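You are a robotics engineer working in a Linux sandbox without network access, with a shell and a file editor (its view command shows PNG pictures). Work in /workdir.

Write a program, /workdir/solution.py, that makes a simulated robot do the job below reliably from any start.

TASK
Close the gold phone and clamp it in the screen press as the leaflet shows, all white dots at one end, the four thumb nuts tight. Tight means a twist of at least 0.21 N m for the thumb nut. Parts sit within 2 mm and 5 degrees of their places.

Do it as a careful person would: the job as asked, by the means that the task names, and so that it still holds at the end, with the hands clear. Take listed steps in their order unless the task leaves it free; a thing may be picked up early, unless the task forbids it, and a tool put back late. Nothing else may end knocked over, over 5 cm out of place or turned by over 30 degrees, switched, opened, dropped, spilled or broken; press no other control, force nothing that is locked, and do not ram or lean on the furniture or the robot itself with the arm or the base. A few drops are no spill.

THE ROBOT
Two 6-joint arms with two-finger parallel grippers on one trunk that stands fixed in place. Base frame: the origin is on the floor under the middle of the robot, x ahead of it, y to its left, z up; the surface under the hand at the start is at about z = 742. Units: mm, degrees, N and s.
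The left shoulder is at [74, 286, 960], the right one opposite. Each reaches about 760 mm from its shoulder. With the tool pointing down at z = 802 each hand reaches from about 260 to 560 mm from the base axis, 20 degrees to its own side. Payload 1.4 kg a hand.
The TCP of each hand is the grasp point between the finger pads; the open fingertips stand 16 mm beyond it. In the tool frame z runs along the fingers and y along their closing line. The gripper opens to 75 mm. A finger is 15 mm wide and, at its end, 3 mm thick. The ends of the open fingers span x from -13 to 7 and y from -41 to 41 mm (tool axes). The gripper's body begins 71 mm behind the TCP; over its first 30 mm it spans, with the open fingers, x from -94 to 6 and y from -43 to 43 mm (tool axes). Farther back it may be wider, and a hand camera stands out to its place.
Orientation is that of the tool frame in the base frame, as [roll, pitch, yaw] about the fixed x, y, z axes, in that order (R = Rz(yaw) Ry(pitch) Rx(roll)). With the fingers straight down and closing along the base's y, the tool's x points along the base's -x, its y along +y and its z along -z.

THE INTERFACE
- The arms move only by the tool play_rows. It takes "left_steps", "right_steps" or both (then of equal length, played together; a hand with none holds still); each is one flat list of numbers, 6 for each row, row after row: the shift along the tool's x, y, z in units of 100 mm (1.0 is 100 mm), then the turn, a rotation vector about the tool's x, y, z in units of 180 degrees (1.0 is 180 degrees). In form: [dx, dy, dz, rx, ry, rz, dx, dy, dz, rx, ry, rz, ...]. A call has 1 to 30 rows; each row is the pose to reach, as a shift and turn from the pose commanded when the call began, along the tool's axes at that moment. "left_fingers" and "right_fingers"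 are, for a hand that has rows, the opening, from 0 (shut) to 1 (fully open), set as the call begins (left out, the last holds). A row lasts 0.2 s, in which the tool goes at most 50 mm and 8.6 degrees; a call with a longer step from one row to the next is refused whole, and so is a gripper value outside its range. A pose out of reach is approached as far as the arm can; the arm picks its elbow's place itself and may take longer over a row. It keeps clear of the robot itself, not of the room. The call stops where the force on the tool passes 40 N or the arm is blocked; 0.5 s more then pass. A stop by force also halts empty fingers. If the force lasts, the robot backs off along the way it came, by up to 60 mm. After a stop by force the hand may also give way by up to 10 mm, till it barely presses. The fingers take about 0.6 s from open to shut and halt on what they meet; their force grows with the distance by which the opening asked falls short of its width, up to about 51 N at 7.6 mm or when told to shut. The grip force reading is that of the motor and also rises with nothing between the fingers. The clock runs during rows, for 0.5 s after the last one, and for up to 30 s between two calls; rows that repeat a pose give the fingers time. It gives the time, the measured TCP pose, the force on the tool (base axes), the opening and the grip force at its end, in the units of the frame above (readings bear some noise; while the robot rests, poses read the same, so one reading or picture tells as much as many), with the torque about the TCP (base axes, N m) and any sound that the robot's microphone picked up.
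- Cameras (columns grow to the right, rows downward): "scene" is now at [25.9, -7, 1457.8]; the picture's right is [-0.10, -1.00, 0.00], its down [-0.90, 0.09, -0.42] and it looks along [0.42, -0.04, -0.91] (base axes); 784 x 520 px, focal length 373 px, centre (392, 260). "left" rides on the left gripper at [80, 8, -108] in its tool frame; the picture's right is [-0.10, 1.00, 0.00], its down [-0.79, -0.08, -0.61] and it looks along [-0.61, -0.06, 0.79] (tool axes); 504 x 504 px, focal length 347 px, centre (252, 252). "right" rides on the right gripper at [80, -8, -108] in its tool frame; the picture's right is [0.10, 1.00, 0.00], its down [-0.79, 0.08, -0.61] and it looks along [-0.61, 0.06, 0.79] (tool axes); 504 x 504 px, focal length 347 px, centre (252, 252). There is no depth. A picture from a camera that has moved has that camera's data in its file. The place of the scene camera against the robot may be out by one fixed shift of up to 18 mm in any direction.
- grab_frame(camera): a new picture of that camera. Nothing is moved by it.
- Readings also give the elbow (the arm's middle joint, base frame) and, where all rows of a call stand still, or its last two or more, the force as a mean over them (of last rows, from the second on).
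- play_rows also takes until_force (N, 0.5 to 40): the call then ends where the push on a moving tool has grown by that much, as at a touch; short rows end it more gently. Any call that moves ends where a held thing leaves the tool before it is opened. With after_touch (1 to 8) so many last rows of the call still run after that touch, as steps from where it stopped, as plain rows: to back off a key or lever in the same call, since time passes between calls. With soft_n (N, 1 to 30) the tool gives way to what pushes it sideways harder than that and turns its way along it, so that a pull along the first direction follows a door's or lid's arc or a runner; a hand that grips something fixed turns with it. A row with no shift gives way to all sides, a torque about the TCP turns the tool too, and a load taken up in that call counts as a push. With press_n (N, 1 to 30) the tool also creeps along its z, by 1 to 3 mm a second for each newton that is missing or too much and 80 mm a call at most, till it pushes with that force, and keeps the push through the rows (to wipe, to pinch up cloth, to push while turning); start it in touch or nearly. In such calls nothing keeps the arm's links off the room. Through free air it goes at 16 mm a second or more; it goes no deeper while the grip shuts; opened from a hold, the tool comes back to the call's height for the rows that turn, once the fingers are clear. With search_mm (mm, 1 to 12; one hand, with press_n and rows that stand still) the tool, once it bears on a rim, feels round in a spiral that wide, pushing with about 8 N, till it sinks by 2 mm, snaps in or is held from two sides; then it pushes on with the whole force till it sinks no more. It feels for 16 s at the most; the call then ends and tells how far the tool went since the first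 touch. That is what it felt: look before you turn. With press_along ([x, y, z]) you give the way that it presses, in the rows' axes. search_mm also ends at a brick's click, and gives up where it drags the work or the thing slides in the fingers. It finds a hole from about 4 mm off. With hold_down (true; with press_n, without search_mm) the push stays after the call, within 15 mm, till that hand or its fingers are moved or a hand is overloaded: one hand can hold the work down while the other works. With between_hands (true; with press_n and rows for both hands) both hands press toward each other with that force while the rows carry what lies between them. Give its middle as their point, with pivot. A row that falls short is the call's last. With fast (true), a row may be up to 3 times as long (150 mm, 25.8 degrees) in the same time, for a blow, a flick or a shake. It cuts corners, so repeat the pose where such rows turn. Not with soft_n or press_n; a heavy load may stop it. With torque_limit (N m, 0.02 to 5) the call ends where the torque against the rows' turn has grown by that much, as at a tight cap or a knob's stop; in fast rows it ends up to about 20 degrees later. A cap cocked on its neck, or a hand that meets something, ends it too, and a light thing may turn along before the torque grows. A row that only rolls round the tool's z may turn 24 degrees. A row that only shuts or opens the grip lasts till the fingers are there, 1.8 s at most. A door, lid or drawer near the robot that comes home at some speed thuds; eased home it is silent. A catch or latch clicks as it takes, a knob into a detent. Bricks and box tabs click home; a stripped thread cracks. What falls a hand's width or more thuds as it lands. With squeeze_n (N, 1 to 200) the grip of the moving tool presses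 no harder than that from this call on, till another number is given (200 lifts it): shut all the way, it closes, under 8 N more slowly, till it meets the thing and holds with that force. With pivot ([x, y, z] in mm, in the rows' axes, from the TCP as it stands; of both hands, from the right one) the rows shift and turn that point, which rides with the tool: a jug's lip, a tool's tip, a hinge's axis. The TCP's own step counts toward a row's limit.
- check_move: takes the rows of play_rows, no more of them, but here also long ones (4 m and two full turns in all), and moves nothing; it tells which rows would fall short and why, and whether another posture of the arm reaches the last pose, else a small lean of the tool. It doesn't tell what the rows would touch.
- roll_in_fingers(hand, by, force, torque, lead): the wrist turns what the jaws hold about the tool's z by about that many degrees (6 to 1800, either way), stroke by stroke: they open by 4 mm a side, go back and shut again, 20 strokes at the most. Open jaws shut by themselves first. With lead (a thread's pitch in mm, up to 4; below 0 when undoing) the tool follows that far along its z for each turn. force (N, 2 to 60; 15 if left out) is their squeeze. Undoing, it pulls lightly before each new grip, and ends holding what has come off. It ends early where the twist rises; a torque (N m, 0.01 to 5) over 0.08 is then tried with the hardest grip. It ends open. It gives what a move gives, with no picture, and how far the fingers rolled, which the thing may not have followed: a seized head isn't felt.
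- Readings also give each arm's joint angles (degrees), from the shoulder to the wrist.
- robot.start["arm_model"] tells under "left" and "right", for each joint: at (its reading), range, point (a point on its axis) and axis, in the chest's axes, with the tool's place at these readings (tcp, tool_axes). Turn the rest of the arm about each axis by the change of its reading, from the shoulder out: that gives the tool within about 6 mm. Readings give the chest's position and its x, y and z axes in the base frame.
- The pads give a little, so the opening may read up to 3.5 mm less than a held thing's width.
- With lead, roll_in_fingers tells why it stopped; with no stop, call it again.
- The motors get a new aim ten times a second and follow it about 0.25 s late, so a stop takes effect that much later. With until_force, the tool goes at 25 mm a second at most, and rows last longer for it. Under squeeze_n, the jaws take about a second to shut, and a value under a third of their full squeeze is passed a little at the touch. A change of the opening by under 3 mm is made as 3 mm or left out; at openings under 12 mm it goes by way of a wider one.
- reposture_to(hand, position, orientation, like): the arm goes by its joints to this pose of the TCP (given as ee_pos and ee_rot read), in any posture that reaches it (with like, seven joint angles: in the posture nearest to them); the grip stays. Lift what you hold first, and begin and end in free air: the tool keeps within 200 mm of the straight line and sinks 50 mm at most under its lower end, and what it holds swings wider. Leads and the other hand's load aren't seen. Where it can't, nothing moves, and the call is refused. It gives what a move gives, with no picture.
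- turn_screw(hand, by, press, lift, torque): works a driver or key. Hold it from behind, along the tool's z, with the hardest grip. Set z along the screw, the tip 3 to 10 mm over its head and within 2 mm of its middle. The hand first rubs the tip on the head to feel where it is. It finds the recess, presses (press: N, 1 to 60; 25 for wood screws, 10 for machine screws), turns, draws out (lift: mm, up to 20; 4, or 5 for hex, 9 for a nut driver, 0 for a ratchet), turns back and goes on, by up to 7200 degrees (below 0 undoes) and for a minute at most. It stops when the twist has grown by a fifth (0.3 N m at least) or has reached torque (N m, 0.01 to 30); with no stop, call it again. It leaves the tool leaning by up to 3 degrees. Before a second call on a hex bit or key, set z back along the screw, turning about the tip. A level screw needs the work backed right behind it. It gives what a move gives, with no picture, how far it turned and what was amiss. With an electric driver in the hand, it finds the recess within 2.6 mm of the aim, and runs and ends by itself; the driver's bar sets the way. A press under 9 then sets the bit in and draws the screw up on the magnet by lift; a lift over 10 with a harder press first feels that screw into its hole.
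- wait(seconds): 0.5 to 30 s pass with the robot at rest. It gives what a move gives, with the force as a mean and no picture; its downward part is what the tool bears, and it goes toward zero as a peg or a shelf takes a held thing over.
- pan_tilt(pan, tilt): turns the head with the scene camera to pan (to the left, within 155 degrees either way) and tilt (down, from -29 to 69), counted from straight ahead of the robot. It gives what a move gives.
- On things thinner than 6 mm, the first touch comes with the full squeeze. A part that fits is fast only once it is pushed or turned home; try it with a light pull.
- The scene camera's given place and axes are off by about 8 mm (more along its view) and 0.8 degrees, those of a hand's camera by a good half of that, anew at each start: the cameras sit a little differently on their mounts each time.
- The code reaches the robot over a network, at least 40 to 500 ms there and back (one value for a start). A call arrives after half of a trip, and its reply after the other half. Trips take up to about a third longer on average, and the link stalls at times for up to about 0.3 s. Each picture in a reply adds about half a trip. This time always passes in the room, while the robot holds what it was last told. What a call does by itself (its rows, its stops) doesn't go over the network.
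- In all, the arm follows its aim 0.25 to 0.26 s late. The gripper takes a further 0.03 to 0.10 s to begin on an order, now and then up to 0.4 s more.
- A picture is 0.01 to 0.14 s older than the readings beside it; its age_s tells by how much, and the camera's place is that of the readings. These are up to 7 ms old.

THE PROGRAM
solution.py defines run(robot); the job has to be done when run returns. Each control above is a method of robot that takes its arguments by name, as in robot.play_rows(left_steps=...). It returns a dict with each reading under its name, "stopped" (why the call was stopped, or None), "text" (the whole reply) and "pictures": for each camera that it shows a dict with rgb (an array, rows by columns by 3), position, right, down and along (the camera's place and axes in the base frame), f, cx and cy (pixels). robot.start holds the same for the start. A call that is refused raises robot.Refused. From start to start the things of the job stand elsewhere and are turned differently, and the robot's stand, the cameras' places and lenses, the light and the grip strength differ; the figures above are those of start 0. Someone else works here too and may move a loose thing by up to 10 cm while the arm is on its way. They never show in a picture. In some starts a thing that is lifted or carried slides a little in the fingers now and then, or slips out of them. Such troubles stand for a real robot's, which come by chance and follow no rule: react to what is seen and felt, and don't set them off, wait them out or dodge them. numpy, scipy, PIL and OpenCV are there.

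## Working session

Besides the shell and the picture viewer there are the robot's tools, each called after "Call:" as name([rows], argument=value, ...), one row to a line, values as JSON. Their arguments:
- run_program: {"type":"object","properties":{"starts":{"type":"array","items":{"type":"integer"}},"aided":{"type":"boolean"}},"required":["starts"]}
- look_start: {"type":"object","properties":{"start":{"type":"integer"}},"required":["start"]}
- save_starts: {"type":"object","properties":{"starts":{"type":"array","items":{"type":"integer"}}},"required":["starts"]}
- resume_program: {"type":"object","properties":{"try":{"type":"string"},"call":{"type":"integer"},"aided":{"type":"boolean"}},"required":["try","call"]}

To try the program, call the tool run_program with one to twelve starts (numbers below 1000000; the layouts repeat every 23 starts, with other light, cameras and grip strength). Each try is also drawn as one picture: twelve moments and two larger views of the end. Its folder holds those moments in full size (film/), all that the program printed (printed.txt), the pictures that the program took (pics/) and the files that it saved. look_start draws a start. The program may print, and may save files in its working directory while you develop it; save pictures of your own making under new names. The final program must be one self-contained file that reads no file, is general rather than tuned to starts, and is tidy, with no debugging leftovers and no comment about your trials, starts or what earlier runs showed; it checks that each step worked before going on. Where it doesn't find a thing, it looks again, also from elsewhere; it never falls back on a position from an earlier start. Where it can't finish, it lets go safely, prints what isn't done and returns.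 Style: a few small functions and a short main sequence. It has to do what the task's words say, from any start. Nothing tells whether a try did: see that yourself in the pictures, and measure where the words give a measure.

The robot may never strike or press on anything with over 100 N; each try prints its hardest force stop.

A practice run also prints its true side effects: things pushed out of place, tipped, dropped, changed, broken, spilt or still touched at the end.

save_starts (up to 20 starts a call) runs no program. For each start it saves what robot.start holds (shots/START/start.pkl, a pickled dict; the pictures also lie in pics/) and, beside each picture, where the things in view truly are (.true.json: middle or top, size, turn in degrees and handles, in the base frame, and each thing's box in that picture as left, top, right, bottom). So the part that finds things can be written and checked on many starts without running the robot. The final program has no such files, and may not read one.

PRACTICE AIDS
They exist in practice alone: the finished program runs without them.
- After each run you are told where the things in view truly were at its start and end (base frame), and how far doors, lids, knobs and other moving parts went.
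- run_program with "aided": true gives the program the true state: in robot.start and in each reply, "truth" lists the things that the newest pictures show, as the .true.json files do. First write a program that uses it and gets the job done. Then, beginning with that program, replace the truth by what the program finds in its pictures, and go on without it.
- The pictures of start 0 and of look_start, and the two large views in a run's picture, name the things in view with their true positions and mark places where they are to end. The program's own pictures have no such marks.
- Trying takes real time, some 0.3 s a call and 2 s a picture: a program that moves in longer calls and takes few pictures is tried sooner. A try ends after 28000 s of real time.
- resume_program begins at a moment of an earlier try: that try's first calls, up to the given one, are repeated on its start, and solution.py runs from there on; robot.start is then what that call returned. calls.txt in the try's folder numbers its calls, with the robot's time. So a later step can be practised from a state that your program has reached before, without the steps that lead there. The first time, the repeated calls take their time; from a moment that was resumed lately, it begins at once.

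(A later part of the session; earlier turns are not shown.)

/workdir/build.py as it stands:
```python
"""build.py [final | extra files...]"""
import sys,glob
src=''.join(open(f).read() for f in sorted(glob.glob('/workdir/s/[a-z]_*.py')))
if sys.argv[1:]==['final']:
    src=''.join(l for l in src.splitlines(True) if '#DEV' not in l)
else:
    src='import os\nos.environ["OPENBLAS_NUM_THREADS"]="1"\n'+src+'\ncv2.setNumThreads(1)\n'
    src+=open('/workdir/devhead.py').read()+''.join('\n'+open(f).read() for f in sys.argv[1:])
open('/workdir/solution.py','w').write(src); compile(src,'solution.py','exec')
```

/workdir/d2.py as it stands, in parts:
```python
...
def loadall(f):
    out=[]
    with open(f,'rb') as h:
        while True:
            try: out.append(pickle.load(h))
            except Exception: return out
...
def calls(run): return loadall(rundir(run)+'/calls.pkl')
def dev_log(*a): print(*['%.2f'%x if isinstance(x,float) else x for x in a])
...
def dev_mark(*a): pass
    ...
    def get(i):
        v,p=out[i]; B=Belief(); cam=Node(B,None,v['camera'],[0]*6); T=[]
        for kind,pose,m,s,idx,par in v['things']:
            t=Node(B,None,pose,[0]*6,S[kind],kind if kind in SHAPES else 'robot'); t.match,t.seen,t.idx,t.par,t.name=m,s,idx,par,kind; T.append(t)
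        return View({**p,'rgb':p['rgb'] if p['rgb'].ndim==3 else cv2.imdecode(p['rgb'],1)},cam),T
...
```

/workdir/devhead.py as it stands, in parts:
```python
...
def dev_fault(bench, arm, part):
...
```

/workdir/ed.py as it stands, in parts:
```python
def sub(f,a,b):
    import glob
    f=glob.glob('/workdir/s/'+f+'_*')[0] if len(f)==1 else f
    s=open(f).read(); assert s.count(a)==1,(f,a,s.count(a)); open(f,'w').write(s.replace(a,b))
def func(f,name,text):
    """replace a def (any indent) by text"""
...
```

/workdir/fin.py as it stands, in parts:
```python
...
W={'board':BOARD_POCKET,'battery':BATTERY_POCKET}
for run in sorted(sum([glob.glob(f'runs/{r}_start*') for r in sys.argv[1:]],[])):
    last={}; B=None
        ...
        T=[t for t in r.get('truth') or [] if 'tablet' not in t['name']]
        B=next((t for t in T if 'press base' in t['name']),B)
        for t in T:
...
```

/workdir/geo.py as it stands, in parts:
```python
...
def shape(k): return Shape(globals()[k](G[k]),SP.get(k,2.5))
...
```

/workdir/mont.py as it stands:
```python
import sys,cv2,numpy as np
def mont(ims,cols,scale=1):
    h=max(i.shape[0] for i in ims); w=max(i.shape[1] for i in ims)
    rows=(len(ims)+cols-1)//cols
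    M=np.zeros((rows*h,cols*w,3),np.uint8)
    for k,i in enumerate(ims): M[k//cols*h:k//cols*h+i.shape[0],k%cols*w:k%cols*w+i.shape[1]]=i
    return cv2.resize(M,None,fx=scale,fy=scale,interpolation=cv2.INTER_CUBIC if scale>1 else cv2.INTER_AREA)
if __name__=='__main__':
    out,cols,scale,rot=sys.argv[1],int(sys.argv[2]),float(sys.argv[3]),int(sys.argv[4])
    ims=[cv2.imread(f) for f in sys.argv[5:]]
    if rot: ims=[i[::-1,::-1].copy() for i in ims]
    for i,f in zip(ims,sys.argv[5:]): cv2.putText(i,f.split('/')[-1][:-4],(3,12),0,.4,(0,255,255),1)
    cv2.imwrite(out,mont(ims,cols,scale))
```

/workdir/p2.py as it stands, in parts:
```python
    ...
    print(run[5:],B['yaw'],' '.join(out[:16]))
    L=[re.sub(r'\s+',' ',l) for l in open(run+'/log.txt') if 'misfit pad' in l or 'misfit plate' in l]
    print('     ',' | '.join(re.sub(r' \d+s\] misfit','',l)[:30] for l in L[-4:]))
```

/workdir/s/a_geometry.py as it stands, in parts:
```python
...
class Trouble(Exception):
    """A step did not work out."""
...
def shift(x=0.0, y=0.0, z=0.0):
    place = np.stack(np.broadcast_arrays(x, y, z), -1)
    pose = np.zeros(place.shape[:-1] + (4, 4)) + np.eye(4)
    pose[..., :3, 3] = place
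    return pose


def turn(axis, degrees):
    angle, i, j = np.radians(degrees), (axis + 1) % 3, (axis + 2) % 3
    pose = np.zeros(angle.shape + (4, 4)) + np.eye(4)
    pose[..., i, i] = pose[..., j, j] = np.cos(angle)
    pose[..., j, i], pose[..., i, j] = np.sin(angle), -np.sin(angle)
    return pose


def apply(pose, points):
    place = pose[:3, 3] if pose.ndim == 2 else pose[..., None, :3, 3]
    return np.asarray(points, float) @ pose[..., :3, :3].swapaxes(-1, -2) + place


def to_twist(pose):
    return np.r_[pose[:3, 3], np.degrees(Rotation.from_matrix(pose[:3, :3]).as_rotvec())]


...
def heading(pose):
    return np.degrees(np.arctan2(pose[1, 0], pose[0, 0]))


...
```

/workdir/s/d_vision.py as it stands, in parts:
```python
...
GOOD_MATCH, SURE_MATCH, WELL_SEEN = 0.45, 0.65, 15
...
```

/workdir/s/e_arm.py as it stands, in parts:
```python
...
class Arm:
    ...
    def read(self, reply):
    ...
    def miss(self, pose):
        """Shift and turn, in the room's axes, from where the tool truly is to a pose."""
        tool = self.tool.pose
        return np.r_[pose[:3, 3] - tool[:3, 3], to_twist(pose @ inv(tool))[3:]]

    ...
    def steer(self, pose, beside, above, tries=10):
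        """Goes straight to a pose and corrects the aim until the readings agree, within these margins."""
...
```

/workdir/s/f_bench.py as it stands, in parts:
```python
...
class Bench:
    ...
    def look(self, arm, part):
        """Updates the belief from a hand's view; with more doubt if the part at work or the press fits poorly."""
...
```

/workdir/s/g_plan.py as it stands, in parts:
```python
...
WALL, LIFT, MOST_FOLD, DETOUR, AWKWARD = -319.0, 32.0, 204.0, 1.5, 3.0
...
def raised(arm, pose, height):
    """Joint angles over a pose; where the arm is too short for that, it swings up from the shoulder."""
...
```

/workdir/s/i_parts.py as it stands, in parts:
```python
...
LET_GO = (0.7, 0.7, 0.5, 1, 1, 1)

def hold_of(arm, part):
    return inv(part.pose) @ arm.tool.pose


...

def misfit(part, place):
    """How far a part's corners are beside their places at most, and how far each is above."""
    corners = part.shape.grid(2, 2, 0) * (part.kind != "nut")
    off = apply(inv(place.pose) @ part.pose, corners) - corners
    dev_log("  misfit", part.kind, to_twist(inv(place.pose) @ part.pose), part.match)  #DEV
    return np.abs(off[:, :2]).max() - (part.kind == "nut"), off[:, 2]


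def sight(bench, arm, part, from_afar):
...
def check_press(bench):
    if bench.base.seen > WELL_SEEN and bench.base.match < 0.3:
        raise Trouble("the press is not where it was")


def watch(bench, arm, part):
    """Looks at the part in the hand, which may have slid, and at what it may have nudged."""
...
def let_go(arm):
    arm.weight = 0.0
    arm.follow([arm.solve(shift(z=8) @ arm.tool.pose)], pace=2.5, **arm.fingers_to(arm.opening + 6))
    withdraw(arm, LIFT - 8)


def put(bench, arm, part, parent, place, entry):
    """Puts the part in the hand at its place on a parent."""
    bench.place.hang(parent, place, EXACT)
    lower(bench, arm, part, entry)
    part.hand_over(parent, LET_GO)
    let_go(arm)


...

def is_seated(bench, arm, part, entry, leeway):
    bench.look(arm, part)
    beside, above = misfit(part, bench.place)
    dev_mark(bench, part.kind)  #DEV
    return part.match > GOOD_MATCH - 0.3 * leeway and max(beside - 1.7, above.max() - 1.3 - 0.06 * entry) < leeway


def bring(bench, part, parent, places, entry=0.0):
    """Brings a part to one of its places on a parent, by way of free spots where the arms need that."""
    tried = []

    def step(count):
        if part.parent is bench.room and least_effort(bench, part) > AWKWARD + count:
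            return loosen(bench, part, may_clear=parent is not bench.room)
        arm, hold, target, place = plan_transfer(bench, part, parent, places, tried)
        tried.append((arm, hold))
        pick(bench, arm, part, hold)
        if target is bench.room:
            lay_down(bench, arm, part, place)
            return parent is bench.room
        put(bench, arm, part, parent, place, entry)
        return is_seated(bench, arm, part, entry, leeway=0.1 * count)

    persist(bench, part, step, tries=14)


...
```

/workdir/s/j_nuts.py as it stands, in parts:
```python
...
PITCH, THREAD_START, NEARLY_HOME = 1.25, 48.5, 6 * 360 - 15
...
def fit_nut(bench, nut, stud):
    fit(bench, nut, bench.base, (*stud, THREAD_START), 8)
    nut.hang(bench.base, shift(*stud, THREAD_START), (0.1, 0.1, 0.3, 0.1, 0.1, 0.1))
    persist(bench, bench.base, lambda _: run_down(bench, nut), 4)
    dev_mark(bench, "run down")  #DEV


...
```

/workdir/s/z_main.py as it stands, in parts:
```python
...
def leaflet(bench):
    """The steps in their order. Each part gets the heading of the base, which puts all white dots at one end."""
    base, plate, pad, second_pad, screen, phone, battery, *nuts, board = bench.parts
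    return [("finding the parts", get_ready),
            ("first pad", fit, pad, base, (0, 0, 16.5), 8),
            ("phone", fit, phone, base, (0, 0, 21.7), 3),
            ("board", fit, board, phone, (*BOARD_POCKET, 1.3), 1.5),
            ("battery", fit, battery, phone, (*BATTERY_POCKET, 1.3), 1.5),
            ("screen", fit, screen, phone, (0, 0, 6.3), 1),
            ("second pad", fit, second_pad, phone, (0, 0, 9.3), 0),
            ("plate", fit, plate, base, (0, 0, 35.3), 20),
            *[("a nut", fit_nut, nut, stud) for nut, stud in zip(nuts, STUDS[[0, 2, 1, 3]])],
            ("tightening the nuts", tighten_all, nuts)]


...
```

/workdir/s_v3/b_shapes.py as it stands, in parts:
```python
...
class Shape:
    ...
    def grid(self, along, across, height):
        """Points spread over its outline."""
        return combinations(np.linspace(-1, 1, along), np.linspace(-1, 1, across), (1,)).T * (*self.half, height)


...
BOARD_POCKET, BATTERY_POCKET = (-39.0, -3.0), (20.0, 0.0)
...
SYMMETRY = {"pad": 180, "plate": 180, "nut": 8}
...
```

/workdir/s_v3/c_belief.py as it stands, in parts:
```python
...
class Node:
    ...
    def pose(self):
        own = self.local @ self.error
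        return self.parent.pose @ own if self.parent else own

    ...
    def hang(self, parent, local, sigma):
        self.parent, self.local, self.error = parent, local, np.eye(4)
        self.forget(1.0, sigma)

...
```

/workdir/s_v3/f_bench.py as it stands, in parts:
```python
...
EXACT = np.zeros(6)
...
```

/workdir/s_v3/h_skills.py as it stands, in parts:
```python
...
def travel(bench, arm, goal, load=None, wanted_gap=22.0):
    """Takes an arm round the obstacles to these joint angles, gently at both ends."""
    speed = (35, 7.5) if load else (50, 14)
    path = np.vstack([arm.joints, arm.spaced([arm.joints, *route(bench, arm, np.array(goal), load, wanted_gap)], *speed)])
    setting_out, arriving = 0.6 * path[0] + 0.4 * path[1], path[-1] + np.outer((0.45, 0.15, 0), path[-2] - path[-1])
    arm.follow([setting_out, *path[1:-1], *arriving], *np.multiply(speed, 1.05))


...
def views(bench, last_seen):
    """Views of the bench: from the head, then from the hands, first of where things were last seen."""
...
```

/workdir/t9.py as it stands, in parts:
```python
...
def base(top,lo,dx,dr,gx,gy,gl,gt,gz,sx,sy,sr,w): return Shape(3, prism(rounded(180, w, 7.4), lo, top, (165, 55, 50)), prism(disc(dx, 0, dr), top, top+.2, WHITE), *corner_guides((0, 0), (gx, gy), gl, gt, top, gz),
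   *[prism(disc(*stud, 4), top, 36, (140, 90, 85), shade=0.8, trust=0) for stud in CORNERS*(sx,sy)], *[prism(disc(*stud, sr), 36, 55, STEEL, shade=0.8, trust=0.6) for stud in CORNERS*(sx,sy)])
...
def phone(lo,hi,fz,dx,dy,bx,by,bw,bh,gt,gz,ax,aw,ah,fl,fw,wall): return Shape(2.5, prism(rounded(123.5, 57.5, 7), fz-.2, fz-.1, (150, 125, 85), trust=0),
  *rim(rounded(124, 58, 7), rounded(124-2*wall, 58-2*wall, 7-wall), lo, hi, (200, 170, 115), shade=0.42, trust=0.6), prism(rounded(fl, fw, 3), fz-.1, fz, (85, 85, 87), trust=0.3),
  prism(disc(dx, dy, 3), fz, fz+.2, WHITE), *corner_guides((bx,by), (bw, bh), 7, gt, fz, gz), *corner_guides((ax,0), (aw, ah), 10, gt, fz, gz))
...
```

```bash
cd /workdir && python3 - <<'E' 2>&1 | tail -60
from d2 import *
import re
for run in sorted(glob.glob('runs/028_start*')):
    L=[re.sub(r'\s+',' ',l) for l in open(run+'/log.txt')]
    ms=[i for i,l in enumerate(L) if 'MARK screen' in l]
    if not ms: continue
    c0=int(L[ms[-1]][1:].split()[0])
    B=None; out=[]; last={}
    for nm,kw,r,n in calls(run[5:]):
        T=[t for t in r.get('truth') or [] if 'tablet' not in t['name']]
        B=next((t for t in T if 'press base' in t['name']),B)
        if n<c0: continue
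        for t in T:
            k=t['name'].split()[-1]
            if B and (k=='pad' and 768<t['centre'][2]<778 or k=='plate' and 780<t['centre'][2]<794) and norm(np.subtract(t['centre'],B['centre'])[:2])<9:
                s='%s%d,%d,z%d'%(k[1].upper(),*np.subtract(t['centre'],B['centre'])[:2],t['centre'][2]%10)
                if s!=last.get(k): out.append('%s@%d'%(s,n))
                last[k]=s
    print(run[5:],B['centre'],B['yaw'],' '.join(out[:16]))
    print('     ',' | '.join(re.sub(r' \d+s\] misfit','',l)[:30] for l in L[ms[-1]:] if 'misfit pad' in l or 'misfit plate' in l))
E
```

```text
028_start10 [507.0, 141.0, 770.0] 59.0 A-2,-2,z7@336 A-2,-1,z7@338 A-1,1,z5@341 A-1,1,z6@342 A-2,1,z7@344 A-1,1,z7@345 A0,0,z7@346 A0,1,z5@347 A-1,1,z5@352 L-1,1,z1@375 A0,1,z5@378 L0,0,z1@378 A0,1,z4@382 A0,1,z5@464 A0,0,z5@499 L-1,-1,z1@526
      [350 pad [-0.81 0.12 -0.09 -1. | [353 pad [-0.92 -0.24 -0.3 -0. | [381 plate [-0.18 0.11 0.72 -0 | [384 plate [0.08 0.08 0.92 0.1
028_start12 [508.0, 122.0, 770.0] -50.0 
      
028_start13 [469.0, 211.0, 770.0] -13.0 A-2,1,z7@359 A-2,1,z5@360 A-1,1,z5@385 L0,0,z1@385 L1,0,z1@386 A-2,1,z5@388 L0,0,z1@388 A-2,1,z4@392 A-2,1,z5@451 A-2,0,z5@452 L0,-1,z1@452 L0,0,z1@810 L0,-1,z1@1018 L0,0,z1@1050
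      [361 pad [-0.41 -0.43 -0.45 0. | [364 pad [-0.22 -0.4 -0.27 0.1 | [391 plate [-0.68 0.18 0.79 0. | [394 plate [-0.76 0.33 -0.7 1.
028_start14 [479.0, 247.0, 770.0] -44.0 A0,-1,z5@290 A-1,-1,z5@291 A0,-1,z5@292 A-1,-1,z5@293 A-1,0,z7@296 A1,-1,z7@298 A-1,-1,z6@299 A0,-1,z7@300 A0,-1,z5@301 A-1,-1,z6@302 A1,-1,z6@303 A0,-1,z6@304 A0,-1,z5@306 L-1,0,z1@333 A0,-2,z4@336 A0,-2,z5@337
      [294 pad [-1.02 -0.43 -0.44 -0 | [307 pad [ 0.44 -0. -1.07 0.42 | [310 pad [ 0.48 -0.1 -0.82 0.2 | [339 plate [ 0.72 0.12 -0.06 0 | [342 plate [1.27 0.27 0.31 0.5
028_start15 [497.0, 195.0, 770.0] -51.0 A1,1,z7@321 A2,0,z5@322 A0,0,z5@324 A-1,1,z6@325 A0,-1,z7@327 A2,-1,z7@329 A1,0,z5@330 A-1,0,z5@332 A0,0,z6@333 A0,0,z7@334 A2,-1,z7@336 A2,0,z7@337 A0,0,z7@338 A1,0,z7@339 A3,-1,z7@340 A2,-1,z6@341
      [323 pad [ 0.18 1.4 -0.12 0.31 | [331 pad [-1.07 -0.03 -0.28 -0 | [342 pad [0.76 0.82 0.05 0.25  | [345 pad [ 0.37 1.08 -0.22 -0. | [370 plate [ 0.56 -0.21 0.8 0. | [373 plate [ 0.49 -0.12 0.84 0
028_start16 [493.0, 152.0, 770.0] -43.0 A0,0,z6@279 A1,0,z6@280 A2,-1,z5@281 L0,0,z1@322 L0,-1,z1@327 A2,-1,z4@329 A2,-1,z5@394 L0,0,z1@590 L-1,0,z1@593 A2,-1,z4@704
      [282 pad [ 0.49 0.57 -0.65 0.3 | [285 pad [ 0.45 0.68 -0.5 -0.0 | [328 plate [ 0.07 -0.15 0.7 0. | [331 plate [0.16 0.07 1.14 0.1
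028_start17 [493.0, 228.0, 770.0] -43.0 A0,-2,z7@325 A1,0,z7@326 A1,0,z5@328 A1,0,z6@331 A1,0,z7@333 A-2,1,z7@334 A-2,0,z7@335 A-1,0,z7@336 A2,0,z6@337 A0,0,z5@338 L0,0,z1@366 A0,-1,z5@367 L0,-1,z1@367 A0,-1,z4@373 A0,-1,z5@435 A0,-1,z4@436
      [329 pad [ 0.15 1.02 -0.13 0.5 | [339 pad [-0.55 0.08 -0.62 0.3 | [342 pad [-0.58 0.08 -0.36 0.0 | [372 plate [-0.77 0.15 0.55 0. | [375 plate [-0.61 0.29 0.93 0.
028_start20 [546.0, 154.0, 770.0] -46.0 A1,-1,z6@418 A-2,-1,z6@419 A0,-1,z7@420 A-3,0,z7@421 A-2,-1,z7@422 A0,-1,z7@423 A1,-1,z6@424 A-1,0,z5@426 A-1,0,z6@428 A0,0,z6@430 A1,-1,z6@431 A-1,0,z5@433 A-2,0,z6@434 A1,-1,z6@442 A1,-1,z5@444 A2,-1,z5@474
      [427 pad [-1.34 -0.86 -0.42 0. | [432 pad [ 1.27 0.68 -0.18 0.4 | [443 pad [ 1.12 0.39 0.16 0.38 | [446 pad [ 1. 0.35 -0.37 0.1 0 | [480 plate [-0.71 -0.65 1.48 0 | [483 plate [-0.81 -0.4 1.64 -0
028_start8 [428.0, 255.0, 770.0] -56.0 A-1,-1,z7@258 A0,-1,z6@259 A2,-1,z6@260 A0,-1,z5@261 L-1,0,z1@287 A1,-1,z5@289 A1,-1,z4@292 L0,0,z1@294 L-1,0,z1@295 A1,-1,z5@377
      [262 pad [ 0.34 -0.75 -0.37 0. | [265 pad [ 0.35 -0.85 -0.1 0.0 | [293 plate [-0.09 0.22 0.48 0. | [296 plate [-0.07 -0. 0.36 0.7
028_start9 [542.0, 121.0, 770.0] 32.0 A1,0,z7@280 A1,-1,z7@281 A0,0,z7@282 A2,-1,z7@283 A1,0,z7@287 A3,-1,z6@288 A1,0,z5@289 A2,0,z5@317 L0,-1,z1@317 A2,-1,z5@319 L1,-1,z1@319 A3,-1,z4@324 A2,-1,z4@384 A2,-1,z5@385 A2,0,z5@452 A2,-1,z5@627
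      [290 pad [ 0.37 -0.6 -0.32 0.5 | [293 pad [ 0.72 -0.73 -0.18 0. | [323 plate [ 0.3 -0.72 0.88 -0 | [326 plate [ 1.1 -0.27 1.4 -0.
```

```bash
cd /workdir && cat d2.py | head -40 && cat s/f_bench.py
```

```text
import json,pickle,glob,time,sys,os
from mont import mont
for _f in sorted(glob.glob('/workdir/s/[a-y]_*.py')): exec(compile(open(_f).read(),_f,'exec'))
np.set_printoptions(precision=2,suppress=True,linewidth=200)
def campose(p):
    U,_,V=np.linalg.svd(np.stack([p['right'],p['down'],p['along']],1)); return from_axes(U@V,p['position'])
def draw(view,things,wanted=None,scale=2,crop=None):
    im=cv2.resize(view.rgb[:,:,::-1].astype(np.uint8),None,fx=scale,fy=scale,interpolation=cv2.INTER_CUBIC)
    E=Edges(view,things,wanted or [t for t in things if len(t.shape.samples)],1,3)
    if len(E.owner):
      off,q=E.nearest(np.zeros(len(E.owner)),1)
      for p,o,qq in zip((E.pixels+.5)*scale,off,q):
        cv2.circle(im,(int(p[0]),int(p[1])),0 if scale<3 else 1,(0,255,0) if abs(o)<1.3 and qq>.5 else (255,0,255),-1)
    if crop: im=im[int(crop[2]*scale):int(crop[3]*scale),int(crop[0]*scale):int(crop[1]*scale)].copy()
    return im
def truth_of(things):
    return [(t['name'].split()[-1],shift(*t['centre'][:2],t['foot_top_z'][0])@turn(Z,t['yaw'])) for t in things if 'tablet' not in t['name'] and t['name'].split()[-1] in SHAPES]
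def loadall(f):
    out=[]
    with open(f,'rb') as h:
        while True:
            try: out.append(pickle.load(h))
            except Exception: return out
def rundir(run): return sorted(glob.glob(f'/workdir/runs/{run}*'))[0] if not os.path.isdir(f'/workdir/runs/{run}') else f'/workdir/runs/{run}'
def calls(run): return loadall(rundir(run)+'/calls.pkl')
def dev_log(*a): print(*['%.2f'%x if isinstance(x,float) else x for x in a])
def dev_view(*a): pass
def dev_mark(*a): pass
exec('def dev_find'+open('/workdir/devhead.py').read().split('def dev_find')[1])
def static(run):
    """views of a run: {pic no: (view, things)} as the program believed after the picture"""
    C={c[3]:c for c in calls(run)}; out={}
    S=dict(SHAPES,palm=PALM,deck=DECK,**{'f1':FINGERS[1],'f-1':FINGERS[-1]})
    for v in loadall(rundir(run)+'/views.pkl'):
        k=v['call']
        while C[k][0]!='grab_frame': k-=1
        out[v['pic']]=(v,list(C[k][2]['pictures'].values())[0])
    def get(i):
        v,p=out[i]; B=Belief(); cam=Node(B,None,v['camera'],[0]*6); T=[]
        for kind,pose,m,s,idx,par in v['things']:


# ---------------------------------------------------------------- the bench as the robot knows it

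KINDS = ("base", "plate", "pad", "pad", "screen", "phone", "battery", "nut", "nut", "nut", "nut", "board")
LYING = (4, 4, 0.1, 0.1, 0.1, 5)
EXACT, NOWHERE = np.zeros(6), shift(z=-SURFACE)
LEAST_MERIT = {"nut": 1.15, "battery": 1.05, "board": 0.85, "phone": 0.75}


class Bench:
    """The robot, the mat and the parts, and the ways to look at them."""

    def __init__(self, robot):
        self.robot, self.belief = robot, Belief()
        self.room = Node(self.belief, None, np.eye(4), EXACT, DECK)
        self.arms = [Arm(robot, side, self.room) for side in SHOULDER]
        self.arms[1].other, self.arms[0].other = self.arms
        self.head, self.place = (Node(self.belief, self.room, np.eye(4), EXACT) for _ in range(2))
        self.mat, self.rails, *self.parts = [Node(self.belief, self.room, NOWHERE, EXACT, SHAPES[kind], kind)
                                             for kind in ("mat", "rails", *KINDS)]
        self.base, self.plate = self.parts[:2]

    def scenery(self):
        hands = [node for arm in self.arms for node in (arm.tool, *arm.fingers)]
        return [self.mat, self.room, *hands, *[thing for thing in (self.rails, *self.parts) if thing.pose[2, 3] > 0]]

    def picture(self, arm):
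        """A view from a hand, taken once the arm has stopped swinging."""
        for _ in range(5):
            picture = self.robot.grab_frame(camera=arm.side)["pictures"][arm.side]
            swing = to_twist(inv(arm.measured @ arm.camera.local) @ camera_pose(picture))
            if norm(swing[:3]) < 2 and norm(swing[3:]) < 0.35:
                break
            dev_log("  swinging", swing)  #DEV
            arm.rest()
        travelled = norm((arm.joints - arm.pictured) * (1, 1, 0.5, 0.5, 0.5, 0.3))
        arm.tool.forget(min(1.0, 0.1 + travelled / 40), SLACK)
        arm.pictured = arm.joints
        return View(picture, arm.camera)

    def overview(self, pan, down):
        self.robot.pan_tilt(pan=pan, tilt=down)
        self.robot.wait(seconds=0.5)
        picture = self.robot.grab_frame(camera="scene")["pictures"]["scene"]
        self.head.hang(self.room, camera_pose(picture), (12, 12, 15, 0.6, 0.6, 0.6))
        return View(picture, self.head)

    def track(self, view, schedule):
        """Fits all that is known to a view, and turns round the parts that show their mark at the other end."""
        things = self.scenery()
        wanted = [thing for thing in things if thing.kind != "robot" or thing.parent is view.camera.parent]
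        align(view, things, wanted, schedule)
        for part in self.parts:
            marked = part.kind not in SYMMETRY and part.parent is self.room and view.camera is not self.head
            if marked and part.seen > WELL_SEEN and part.match > GOOD_MATCH and view.shows_reversed(things, part):
                dev_log("REVERSED", part.kind)  #DEV
                self.lay(part, part.pose @ turn(Z, 180.0))
                align(view, things, [part], NEAR)
        dev_view(self, view)  #DEV

    def look(self, arm, part):
        """Updates the belief from a hand's view; with more doubt if the part at work or the press fits poorly."""
        view, before = self.picture(arm), self.belief.save()
        self.track(view, NEAR)
        matches = {thing: thing.match for thing in (part, self.base) if thing.seen > WELL_SEEN}
        if min(matches.values(), default=1) < SURE_MATCH:
            first = self.belief.save()
            self.belief.restore(before)
            arm.tool.doubt((3, 3, 3, 0.7, 0.7, 0.7))
            self.base.doubt((3, 3, 0, 0, 0, 3))
            part.doubt((4, 4, 1.5, 3, 3, 6))
            self.track(view, WIDE)
            dev_log("  second look", list(matches.values()), [thing.match for thing in matches])  #DEV
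            if sum(thing.match - match for thing, match in matches.items()) < 0.08:
                self.belief.restore(first)
        return view

    def lay(self, part, pose):
        """Takes a part to lie at a pose: flat if that is all on the mat, else the more roughly the more it leans."""
        corners = apply(inv(self.mat.pose) @ pose, part.shape.grid(2, 2, 0))
        flat = part is self.mat or (np.abs(corners) < (*(self.mat.shape.half + 3), 1)).all()
        lean = min(8.0, 2.5 + tilt(pose) / 4)
        part.hang(self.room, pose, LYING if flat else (4, 4, 1 + lean / 4, lean, lean, 3 + lean))

    def on_bench(self, pose, margin=0):
        x, y, _ = apply(inv(self.mat.pose), pose[:3, 3])
        return abs(x) < 210 - margin and margin - 320 < y < 290 - margin

    def supports(self, part):
        return [thing for thing in self.scenery() if thing.kind != "robot" and thing is not part and not thing.rests_on(part)]

    def settled(self, view, part, pose):
        """Where a part that is seen at this pose truly lies: along the line of sight, where it meets what is there."""
        sight = pose[:3, 3] - view.camera.pose[:3, 3]
        poses = shift(*np.outer(sight / sight[Z], SURFACE + np.arange(60, -4, -2) - pose[2, 3])) @ pose
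        foot = apply(poses, 0.85 * part.shape.grid(13, 7, 0))
        sunk = (tops(self.supports(part), foot) > foot[..., Z] - 1).mean(1)
        return poses[np.argmax(sunk >= min(0.07, sunk.max()))]

    def perches(self, view, part, pose):
        """The ways in which a part that is seen at this pose may lean on other things."""
        steps = (18, 38, 58) if part.shape.half[0] < 50 else (10, 24)
        way, angle = combinations(range(0, 360, 45), steps)
        face = shift(z=part.shape.face)
        return [self.settled(view, part, one) for one in pose @ face @ turn(Z, way) @ turn(X, angle) @ turn(Z, -way) @ inv(face)]

    def try_pose(self, view, part, pose, strayed):
        """How well a part fits a view when it is matched from this pose on, and the belief that results."""
        before = self.belief.save()
        self.lay(part, pose)
        align(view, self.scenery(), [part], NEAR if view.camera is not self.head or part is self.mat else FINE)
        credible = part.seen > WELL_SEEN and (not strayed or view.shows_face(self.scenery(), part))
        result = part.match * credible, self.belief.save()
        self.belief.restore(before)
        return result

    def guesses(self, view, part, around, radius, strayed):
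        """Likeness and pose of the few spots in a view that look most like a part."""
        before = self.belief.save()
        ground = [thing for thing in self.scenery() if thing is not part and (thing is self.mat or thing.rests_on(part))]
        others = [thing for thing in self.scenery()
                  if thing not in (part, *ground) and (not strayed or thing.kind in ("robot", part.kind))]
        part.hang(self.room, shift(*around) @ turn(Z, heading(part.pose)), LYING)
        found = [(likeness, pose) for likeness, pose in likely_poses(view, part, ground, others, radius, 12)
                 if (self.on_bench(pose) if ground else pose[:2, 0] @ pose[:2, 3] > 0)]
        self.belief.restore(before)
        return [(likeness, pose) for likeness, pose in found[:3] if likeness > max(0.12, 0.7 * found[0][0])]

    def find(self, view, part, around, radius, strayed=False):
        """Seeks a part in a view, near a point at the height of its foot. One that has strayed may lie on others."""
        def rate(likeness, poses):
            for pose in poses:
                match, belief = self.try_pose(view, part, pose, strayed)
                options.append((match + likeness, belief))
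                dev_find(self, part, belief, match, likeness)  #DEV

        least = LEAST_MERIT.get(part.kind, 0.9) + 0.1 * strayed
        options, guesses = [(least, self.belief.save())], self.guesses(view, part, around, radius, strayed)
        for likeness, pose in guesses:
            rate(likeness, [pose, self.settled(view, part, pose)] if strayed else [pose])
        for likeness, pose in guesses[:2]:
            if strayed and part is not self.base and max(merit for merit, _ in options) < likeness + 0.85:
                rate(likeness - 0.1, self.perches(view, part, pose))
        merit, belief = max(options, key=lambda option: option[0])
        self.belief.restore(belief)
        dev_log("found" if merit > least else "not found", part.kind, part.pose[:3, 3], heading(part.pose), tilt(part.pose), part.match, merit, len(options))  #DEV
        return merit > least
```

```bash
cd /workdir && cat > bias.py <<'E'
"""bias.py runs: believed minus true offset from base, at each picture after placing (world xy)"""
from d2 import *
import re
D={}
for run in sorted(sum([glob.glob(f'runs/{r}_start*') for r in sys.argv[1:]],[])):
    L=open(run+'/log.txt').read()
    marks=[(int(a),b) for a,b in re.findall(r'\[(\d+) \d+s\] MARK (\w+)',L) if b in('pad','phone','screen','plate','board','battery')]
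    C={c[3]:c for c in calls(run[5:])}
    V={v['call']:v for v in loadall(run+'/views.pkl')}
    for n,k in marks:
        if n not in V: continue
        T=[t for t in C[n][2].get('truth') or [] if 'tablet' not in t['name']]
        B=next((t for t in T if 'press base' in t['name']),None)
        if not B: continue
        Bb=next(t[1] for t in V[n]['things'] if t[0]=='base')
        cand=[t for t in T if t['name'].split()[-1]==k and norm(np.subtract(t['centre'],B['centre'])[:2])<50]
        mine=[t[1] for t in V[n]['things'] if t[0]==k and norm((t[1]-Bb)[:2,3])<50]
        if not cand or not mine: continue
        t=max(cand,key=lambda t:t['centre'][2]); m=max(mine,key=lambda p:p[2,3])
        kk=k+'2'*(k=='pad' and t['centre'][2]>768)
        true=np.subtract(t['centre'],B['centre'])[:2]; bel=(m-Bb)[:2,3]
        sight=(m-V[n]['camera'])[:2,3]; sight/=norm(sight)
        e=true-bel
        D.setdefault(kk,[]).append([*e,e@sight,np.cross(sight,e)])
        if kk=='pad2': print(run[5:],n,'true',true,'bel',bel,'along sight %.1f'%(e@sight))
for k,v in D.items(): v=np.array(v); print(k,len(v),v.mean(0),v.std(0))
E
python3 bias.py 027 028 2>&1 | grep -v Deprec | tail -30
```

```text
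  D.setdefault(kk,[]).append([*e,e@sight,np.cross(sight,e)])
027_start11 479 true [ 0. -1.] bel [ 0.16 -1.21] along sight -0.3
027_start2 308 true [1. 1.] bel [0.39 0.77] along sight 0.6
027_start4 604 true [1. 0.] bel [0.86 0.26] along sight 0.2
027_start7 323 true [ 1. -1.] bel [ 0.56 -0.5 ] along sight 0.7
028_start10 353 true [-1.  1.] bel [-0.72  0.71] along sight -0.0
028_start13 364 true [-2.  1.] bel [-1.7   0.89] along sight -0.3
028_start14 310 true [ 0. -1.] bel [-0.26 -1.07] along sight 0.1
028_start15 345 true [ 2. -1.] bel [1.44 0.25] along sight 1.4
028_start16 285 true [ 2. -1.] bel [ 1.6  -0.25] along sight 0.8
028_start17 342 true [0. 0.] bel [-0.33  0.39] along sight 0.5
028_start20 446 true [ 1. -1.] bel [ 0.91 -0.18] along sight 0.7
028_start8 265 true [ 0. -1.] bel [ 0.27 -0.84] along sight 0.0
028_start9 293 true [1. 0.] bel [1.12 0.12] along sight -0.2
pad 18 [0.1  0.03 0.01 0.09] [0.47 0.42 0.43 0.46]
phone 18 [ 0.04  0.14 -0.07  0.03] [0.47 0.39 0.43 0.45]
board 16 [ 0.12  0.11 -0.03 -0.13] [0.37 0.5  0.5  0.38]
battery 20 [ 0.33 -0.08  0.41 -0.02] [0.55 0.49 0.54 0.44]
screen 15 [ 0.03  0.14 -0.02  0.06] [0.34 0.36 0.33 0.39]
pad2 13 [ 0.13 -0.26  0.32 -0.13] [0.32 0.45 0.48 0.19]
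plate 14 [-0.03 -0.24 -0.23 -0.12] [0.59 0.7  0.58 0.7 ]
```

```bash
cd /workdir && cat ed.py && head -20 s/a_geometry.py && cat s/c_belief.py && grep -n "POCKET\|STUDS" s/b_shapes.py | head
```

```text
def sub(f,a,b):
    import glob
    f=glob.glob('/workdir/s/'+f+'_*')[0] if len(f)==1 else f
    s=open(f).read(); assert s.count(a)==1,(f,a,s.count(a)); open(f,'w').write(s.replace(a,b))
def func(f,name,text):
    """replace a def (any indent) by text"""
    import glob,re
    f=glob.glob('/workdir/s/'+f+'_*')[0] if len(f)==1 else f
    L=open(f).read().split('\n'); I=[i for i,l in enumerate(L) if re.match(r'\s*(def|class) '+name+r'[(:]',l)]; assert len(I)==1,(name,I)
    i=I[0]; ind=len(L[i])-len(L[i].lstrip()); j=i+1
    while j<len(L) and (not L[j].strip() or len(L[j])-len(L[j].lstrip())>ind): j+=1
    while not L[j-1].strip(): j-=1
    if not text:
        while j<len(L)-1 and not L[j].strip(): j+=1
    open(f,'w').write('\n'.join(L[:i]+(text.strip('\n').split('\n') if text else [])+L[j:]))
"""Closes the gold phone and clamps it in the screen press.

Shape models are matched to the pictures. One Kalman filter holds the places of the parts and the errors of
the arms and cameras, so that every picture improves both. Units: mm, degrees, N and N m.
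"""
import itertools

import cv2
import numpy as np
from numpy.linalg import inv, norm
from scipy import fft
from scipy.linalg import block_diag
from scipy.ndimage import gaussian_filter1d, maximum_filter1d
from scipy.optimize import linprog
from scipy.spatial import ConvexHull
from scipy.spatial.transform import Rotation

X, Y, Z = 0, 1, 2
SURFACE = 742.0



# ---------------------------------------------------------------- belief

class Node:
    """A frame that hangs on a parent frame; `error` is what the pictures have taught about it."""

    def __init__(self, belief, parent, local, sigma, shape=None, kind="robot"):
        self.belief, self.shape, self.kind = belief, shape, kind
        self.rows = slice(len(belief.cov), len(belief.cov) + 6)
        belief.nodes.append(self)
        belief.cov = np.pad(belief.cov, (0, 6))
        self.seen = self.match = self.wound = 0.0
        self.hang(parent, local, sigma)

    @property
    def pose(self):
        own = self.local @ self.error
        return self.parent.pose @ own if self.parent else own

    def rests_on(self, other):
        return bool(self.parent) and (self.parent is other or self.parent.rests_on(other))

    def hang(self, parent, local, sigma):
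        self.parent, self.local, self.error = parent, local, np.eye(4)
        self.forget(1.0, sigma)

    def hand_over(self, parent, sigma):
        self.hang(parent, inv(parent.pose) @ self.pose, sigma)

    def forget(self, share, sigma):
        """Lets a share of what was learnt fade back to zero, give or take `sigma`."""
        kept = np.sqrt(1 - share)
        self.error = from_twist(kept * to_twist(self.error))
        self.belief.cov[self.rows] *= kept
        self.belief.cov[:, self.rows] *= kept
        self.doubt(np.sqrt(share) * np.array(sigma))

    def doubt(self, sigma):
        self.belief.cov[self.rows, self.rows] += np.diag(np.square(sigma))

    def jacobian(self, frame):
        """How all errors move this node, as a twist in `frame`."""
        result, back, node = np.zeros((6, len(self.belief.cov))), inv(frame), self
        while node:
            pose = back @ node.pose
            result[:, node.rows] = np.kron(np.eye(2), pose[:3, :3])
            result[:3, node.rows][:, 3:] = np.radians(np.cross(pose[:3, 3], pose[:3, :3].T).T)
            node = node.parent
        return result


class Belief:
    """All frames and the joint covariance of their errors."""

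    def __init__(self):
        self.nodes, self.cov = [], np.zeros((0, 0))

    def save(self):
        return self.cov.copy(), [dict(vars(node)) for node in self.nodes]

    def restore(self, saved):
        self.cov = saved[0].copy()
        for node, state in zip(self.nodes, saved[1]):
            vars(node).update(state)

    def nudge(self, change):
        for node in self.nodes:
            node.error = node.error @ from_twist(change[node.rows])
82:STUDS, STUD_TOP, GUIDE_TOP, RAIL_HEIGHT = CORNERS * (72.0, 45.0), 55.0, 24.0, 7.0
83:BOARD_POCKET, BATTERY_POCKET = (-39.0, -3.0), (20.0, 0.0)
90:                  *[prism(disc(*stud, 4), 16, 36, (140, 90, 85), shade=0.8, trust=0) for stud in STUDS],
91:                  *[prism(disc(*stud, 4), 36, STUD_TOP, STEEL, shade=0.8, trust=0.6) for stud in STUDS]),
94:                   *[prism(disc(*stud, 5), 5, 5.1, CHARCOAL) for stud in STUDS]),
103:                   *corner_guides(BOARD_POCKET, (15.5, 18.5), 7, 1.6, 1.3, 2.2),
104:                   *corner_guides(BATTERY_POCKET, (34.6, 17.5), 10, 1.6, 1.3, 2.2)),
```

```bash
cd /workdir && python3 - <<'E' 2>&1 | tail
from ed import *
sub('a','import itertools\n','import itertools\nfrom typing import NamedTuple\n')
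sub('i','''

def hold_of(''','''

class Seat(NamedTuple):
    """A part's place on its parent, the height of the guides there, and how far beside and above it may be let go."""
    offset: tuple
    guides: float
    play: float
    gap: float = 0.0


def hold_of(''')
func('i','misfit','''
def misfit(part, place):
    """How far a part's corners are beside their places at most, and how far each is above."""
    corners = part.shape.grid(2, 2, 0) * (part.kind != "nut")
    off = apply(inv(place.pose) @ part.pose, corners) - corners
    dev_log("  misfit", part.kind, to_twist(inv(place.pose) @ part.pose), part.match)  #DEV
    return np.abs(off[:, :2]).max(), off[:, 2]
''')
func('i','lower','''
def lower(bench, arm, part, seat):
    """Lowers a held part past the guides of its seat until it is seen to be there."""
    def over(height):
        return bench.place.pose @ shift(z=height) @ hold_of(arm, part)

    entered = max(seat.guides - 4, seat.guides / 3, seat.gap)
    travel(bench, arm, raised(arm, over(seat.guides), LIFT), part)
    dev_fault(bench, arm, part)  #DEV
    watch(bench, arm, part)
    for leeway in (1.0, 1.1, 1.3, 1.6):
        check_press(bench)
        arm.steer(over(seat.guides + 4), 2.5, 2.5)
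        watch(bench, arm, part)
        arm.steer(over(seat.guides + 2), 0.6, 1.2, tries=8)
        arm.steer(over(entered), 0.7, 1.5, tries=5)
        if arm.miss(over(entered))[Z] > -2.5:
            arm.steer(over(seat.gap or -0.8), 2, 1, tries=5)
        watch(bench, arm, part)
        beside, above = misfit(part, bench.place)
        if beside < leeway * seat.play and above.mean() < seat.gap + leeway * (0.8 + 0.06 * seat.guides):
            return
        if part.match < 0.3:
            break
    raise Trouble(f"the {part.kind} does not go down")
''')
func('i','put','''
def put(bench, arm, part, seat):
    """Puts the part in the hand at the place that the bench has in mind."""
    lower(bench, arm, part, seat)
    part.hang(bench.place.parent, inv(bench.place.parent.pose) @ shift(z=-seat.gap) @ part.pose, LET_GO)
    let_go(arm)
''')
func('i','is_seated','''
def is_seated(bench, arm, part, seat, leeway):
    bench.look(arm, part)
    beside, above = misfit(part, bench.place)
    dev_mark(bench, part.kind)  #DEV
    excess = max(beside - seat.play - 0.6, above.max() - 1.3 - 0.06 * seat.guides)
    return part.match > GOOD_MATCH - 0.3 * leeway and excess < leeway
''')
sub('i','def bring(bench, part, parent, places, entry=0.0):','def bring(bench, part, parent, places, seat=None):')
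sub('i','''        put(bench, arm, part, parent, place, entry)
        return is_seated(bench, arm, part, entry, leeway=0.1 * count)''','''        bench.place.hang(parent, place, EXACT)
        put(bench, arm, part, seat)
        return is_seated(bench, arm, part, seat, leeway=0.1 * count)''')
func('i','fit','''
def fit(bench, part, parent, seat):
    """Fits a part into a seat on a parent, with the parent's heading."""
    headings = np.arange(0, 360, max(30, SYMMETRY.get(part.kind, 360)))
    bring(bench, part, parent, shift(*seat.offset) @ turn(Z, headings), seat)


def cover(bench, pad, phone):
    """Lays a pad on the phone, midway between the phone's middle and that of the press."""
    x, y, _ = apply(inv(bench.base.pose), phone.pose[:3, 3]) / 2
    fit(bench, pad, bench.base, Seat((x, y, 31), guides=0, play=0.8, gap=1.5))
''')
sub('j','fit(bench, nut, bench.base, (*stud, THREAD_START), 8)','fit(bench, nut, bench.base, Seat((*stud, THREAD_START), guides=8, play=2.2))')
sub('z','''    return [("finding the parts", get_ready),
            ("first pad", fit, pad, base, (0, 0, 16.5), 8),
            ("phone", fit, phone, base, (0, 0, 21.7), 3),
            ("board", fit, board, phone, (*BOARD_POCKET, 1.3), 1.5),
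            ("battery", fit, battery, phone, (*BATTERY_POCKET, 1.3), 1.5),
            ("screen", fit, screen, phone, (0, 0, 6.3), 1),
            ("second pad", fit, second_pad, phone, (0, 0, 9.3), 0),
            ("plate", fit, plate, base, (0, 0, 35.3), 20),''','''    return [("finding the parts", get_ready),
            ("first pad", fit, pad, base, Seat((0, 0, 16.5), guides=8, play=1.3)),
            ("phone", fit, phone, base, Seat((0, 0, 21.7), guides=3, play=1.3)),
            ("board", fit, board, phone, Seat((*BOARD_POCKET, 1.3), guides=1.5, play=0.9)),
            ("battery", fit, battery, phone, Seat((*BATTERY_POCKET, 1.3), guides=1.5, play=0.9)),
            ("screen", fit, screen, phone, Seat((0, 0, 6.3), guides=1, play=0.9)),
            ("second pad", cover, second_pad, phone),
            ("plate", fit, plate, base, Seat((0, 0, 36), guides=19, play=1.3, gap=1.5)),''')
E
grep -n "hand_over" s/*.py; grep -h "misfit nut" runs/028_*/log.txt | awk '{$1="";$2="";print}' | tr -d '[]' | awk '{a=($3<0?-$3:$3); b=($4<0?-$4:$4); m=a>b?a:b; printf "%.1f/%.1f ", m, $5}'
```

```text
s/c_belief.py:28:    def hand_over(self, parent, sigma):
1.2/6.8 1.6/6.8 0.4/-0.1 0.4/0.1 0.7/-0.3 0.9/-0.2 0.1/0.1 0.3/0.3 0.7/0.1 1.0/0.2 0.6/0.0 1.0/-0.1 5.8/2.2 1.8/9.1 2.5/9.2 1.5/9.0 2.2/6.6 0.2/0.0 0.3/0.1 0.3/0.2 0.3/0.2 4.4/6.8 1.1/0.6 1.1/0.3 0.4/0.3 0.4/0.3 2.1/6.3 0.3/0.1 0.4/0.0 0.2/0.1 0.0/0.0 0.6/-0.1 0.7/-0.1 0.7/0.3 0.6/0.2 1.4/-0.7 1.2/-0.6 0.2/0.2 0.1/0.3 0.1/0.5 0.2/0.7 0.3/0.2 0.7/0.6 0.1/0.5 0.2/0.6 0.3/0.3 0.2/0.4 0.2/0.1 1.3/-0.3 0.4/0.8 0.4/1.0 0.8/0.0 0.5/-0.1 0.1/0.3 0.3/0.2 1.6/6.1 0.3/-0.1 0.4/-0.2 1.4/0.2 1.3/0.5 0.2/0.6 0.1/0.6 0.4/-0.2 0.5/-0.0 5.3/8.2 6.2/7.8 4.3/8.3 4.5/8.0 0.1/0.8 0.1/0.8 1.9/6.5 0.1/0.2 0.1/0.3 0.5/0.1 0.3/0.0 0.5/-0.3 0.6/-0.2 0.4/0.3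 0.4/0.9 0.2/0.2 0.2/0.3 0.3/0.2 0.4/0.3 0.9/0.2 1.0/0.3 
```

```bash
cd /workdir && python3 - <<'E' 2>&1 | tail
from ed import *
func('c','hand_over','')
E
sed -n 20,32p s/c_belief.py; python3 build.py && python3 -c "import solution" && python3 -m pyflakes solution.py 2>&1 | head; cat faults.txt limit.txt; ls STOP; df -h /workdir | tail -1; du -sh runs
```

```text
    def rests_on(self, other):
        return bool(self.parent) and (self.parent is other or self.parent.rests_on(other))

    def hang(self, parent, local, sigma):
        self.parent, self.local, self.error = parent, local, np.eye(4)
        self.forget(1.0, sigma)

    def forget(self, share, sigma):
        """Lets a share of what was learnt fade back to zero, give or take `sigma`."""
        kept = np.sqrt(1 - share)
        self.error = from_twist(kept * to_twist(self.error))
        self.belief.cov[self.rows] *= kept
python3.13: No module named pyflakes
{}
2400
/dev/vda        252G  5.1G   77G   7% /
3.6G	runsls: cannot access 'STOP': No such file or directory
```

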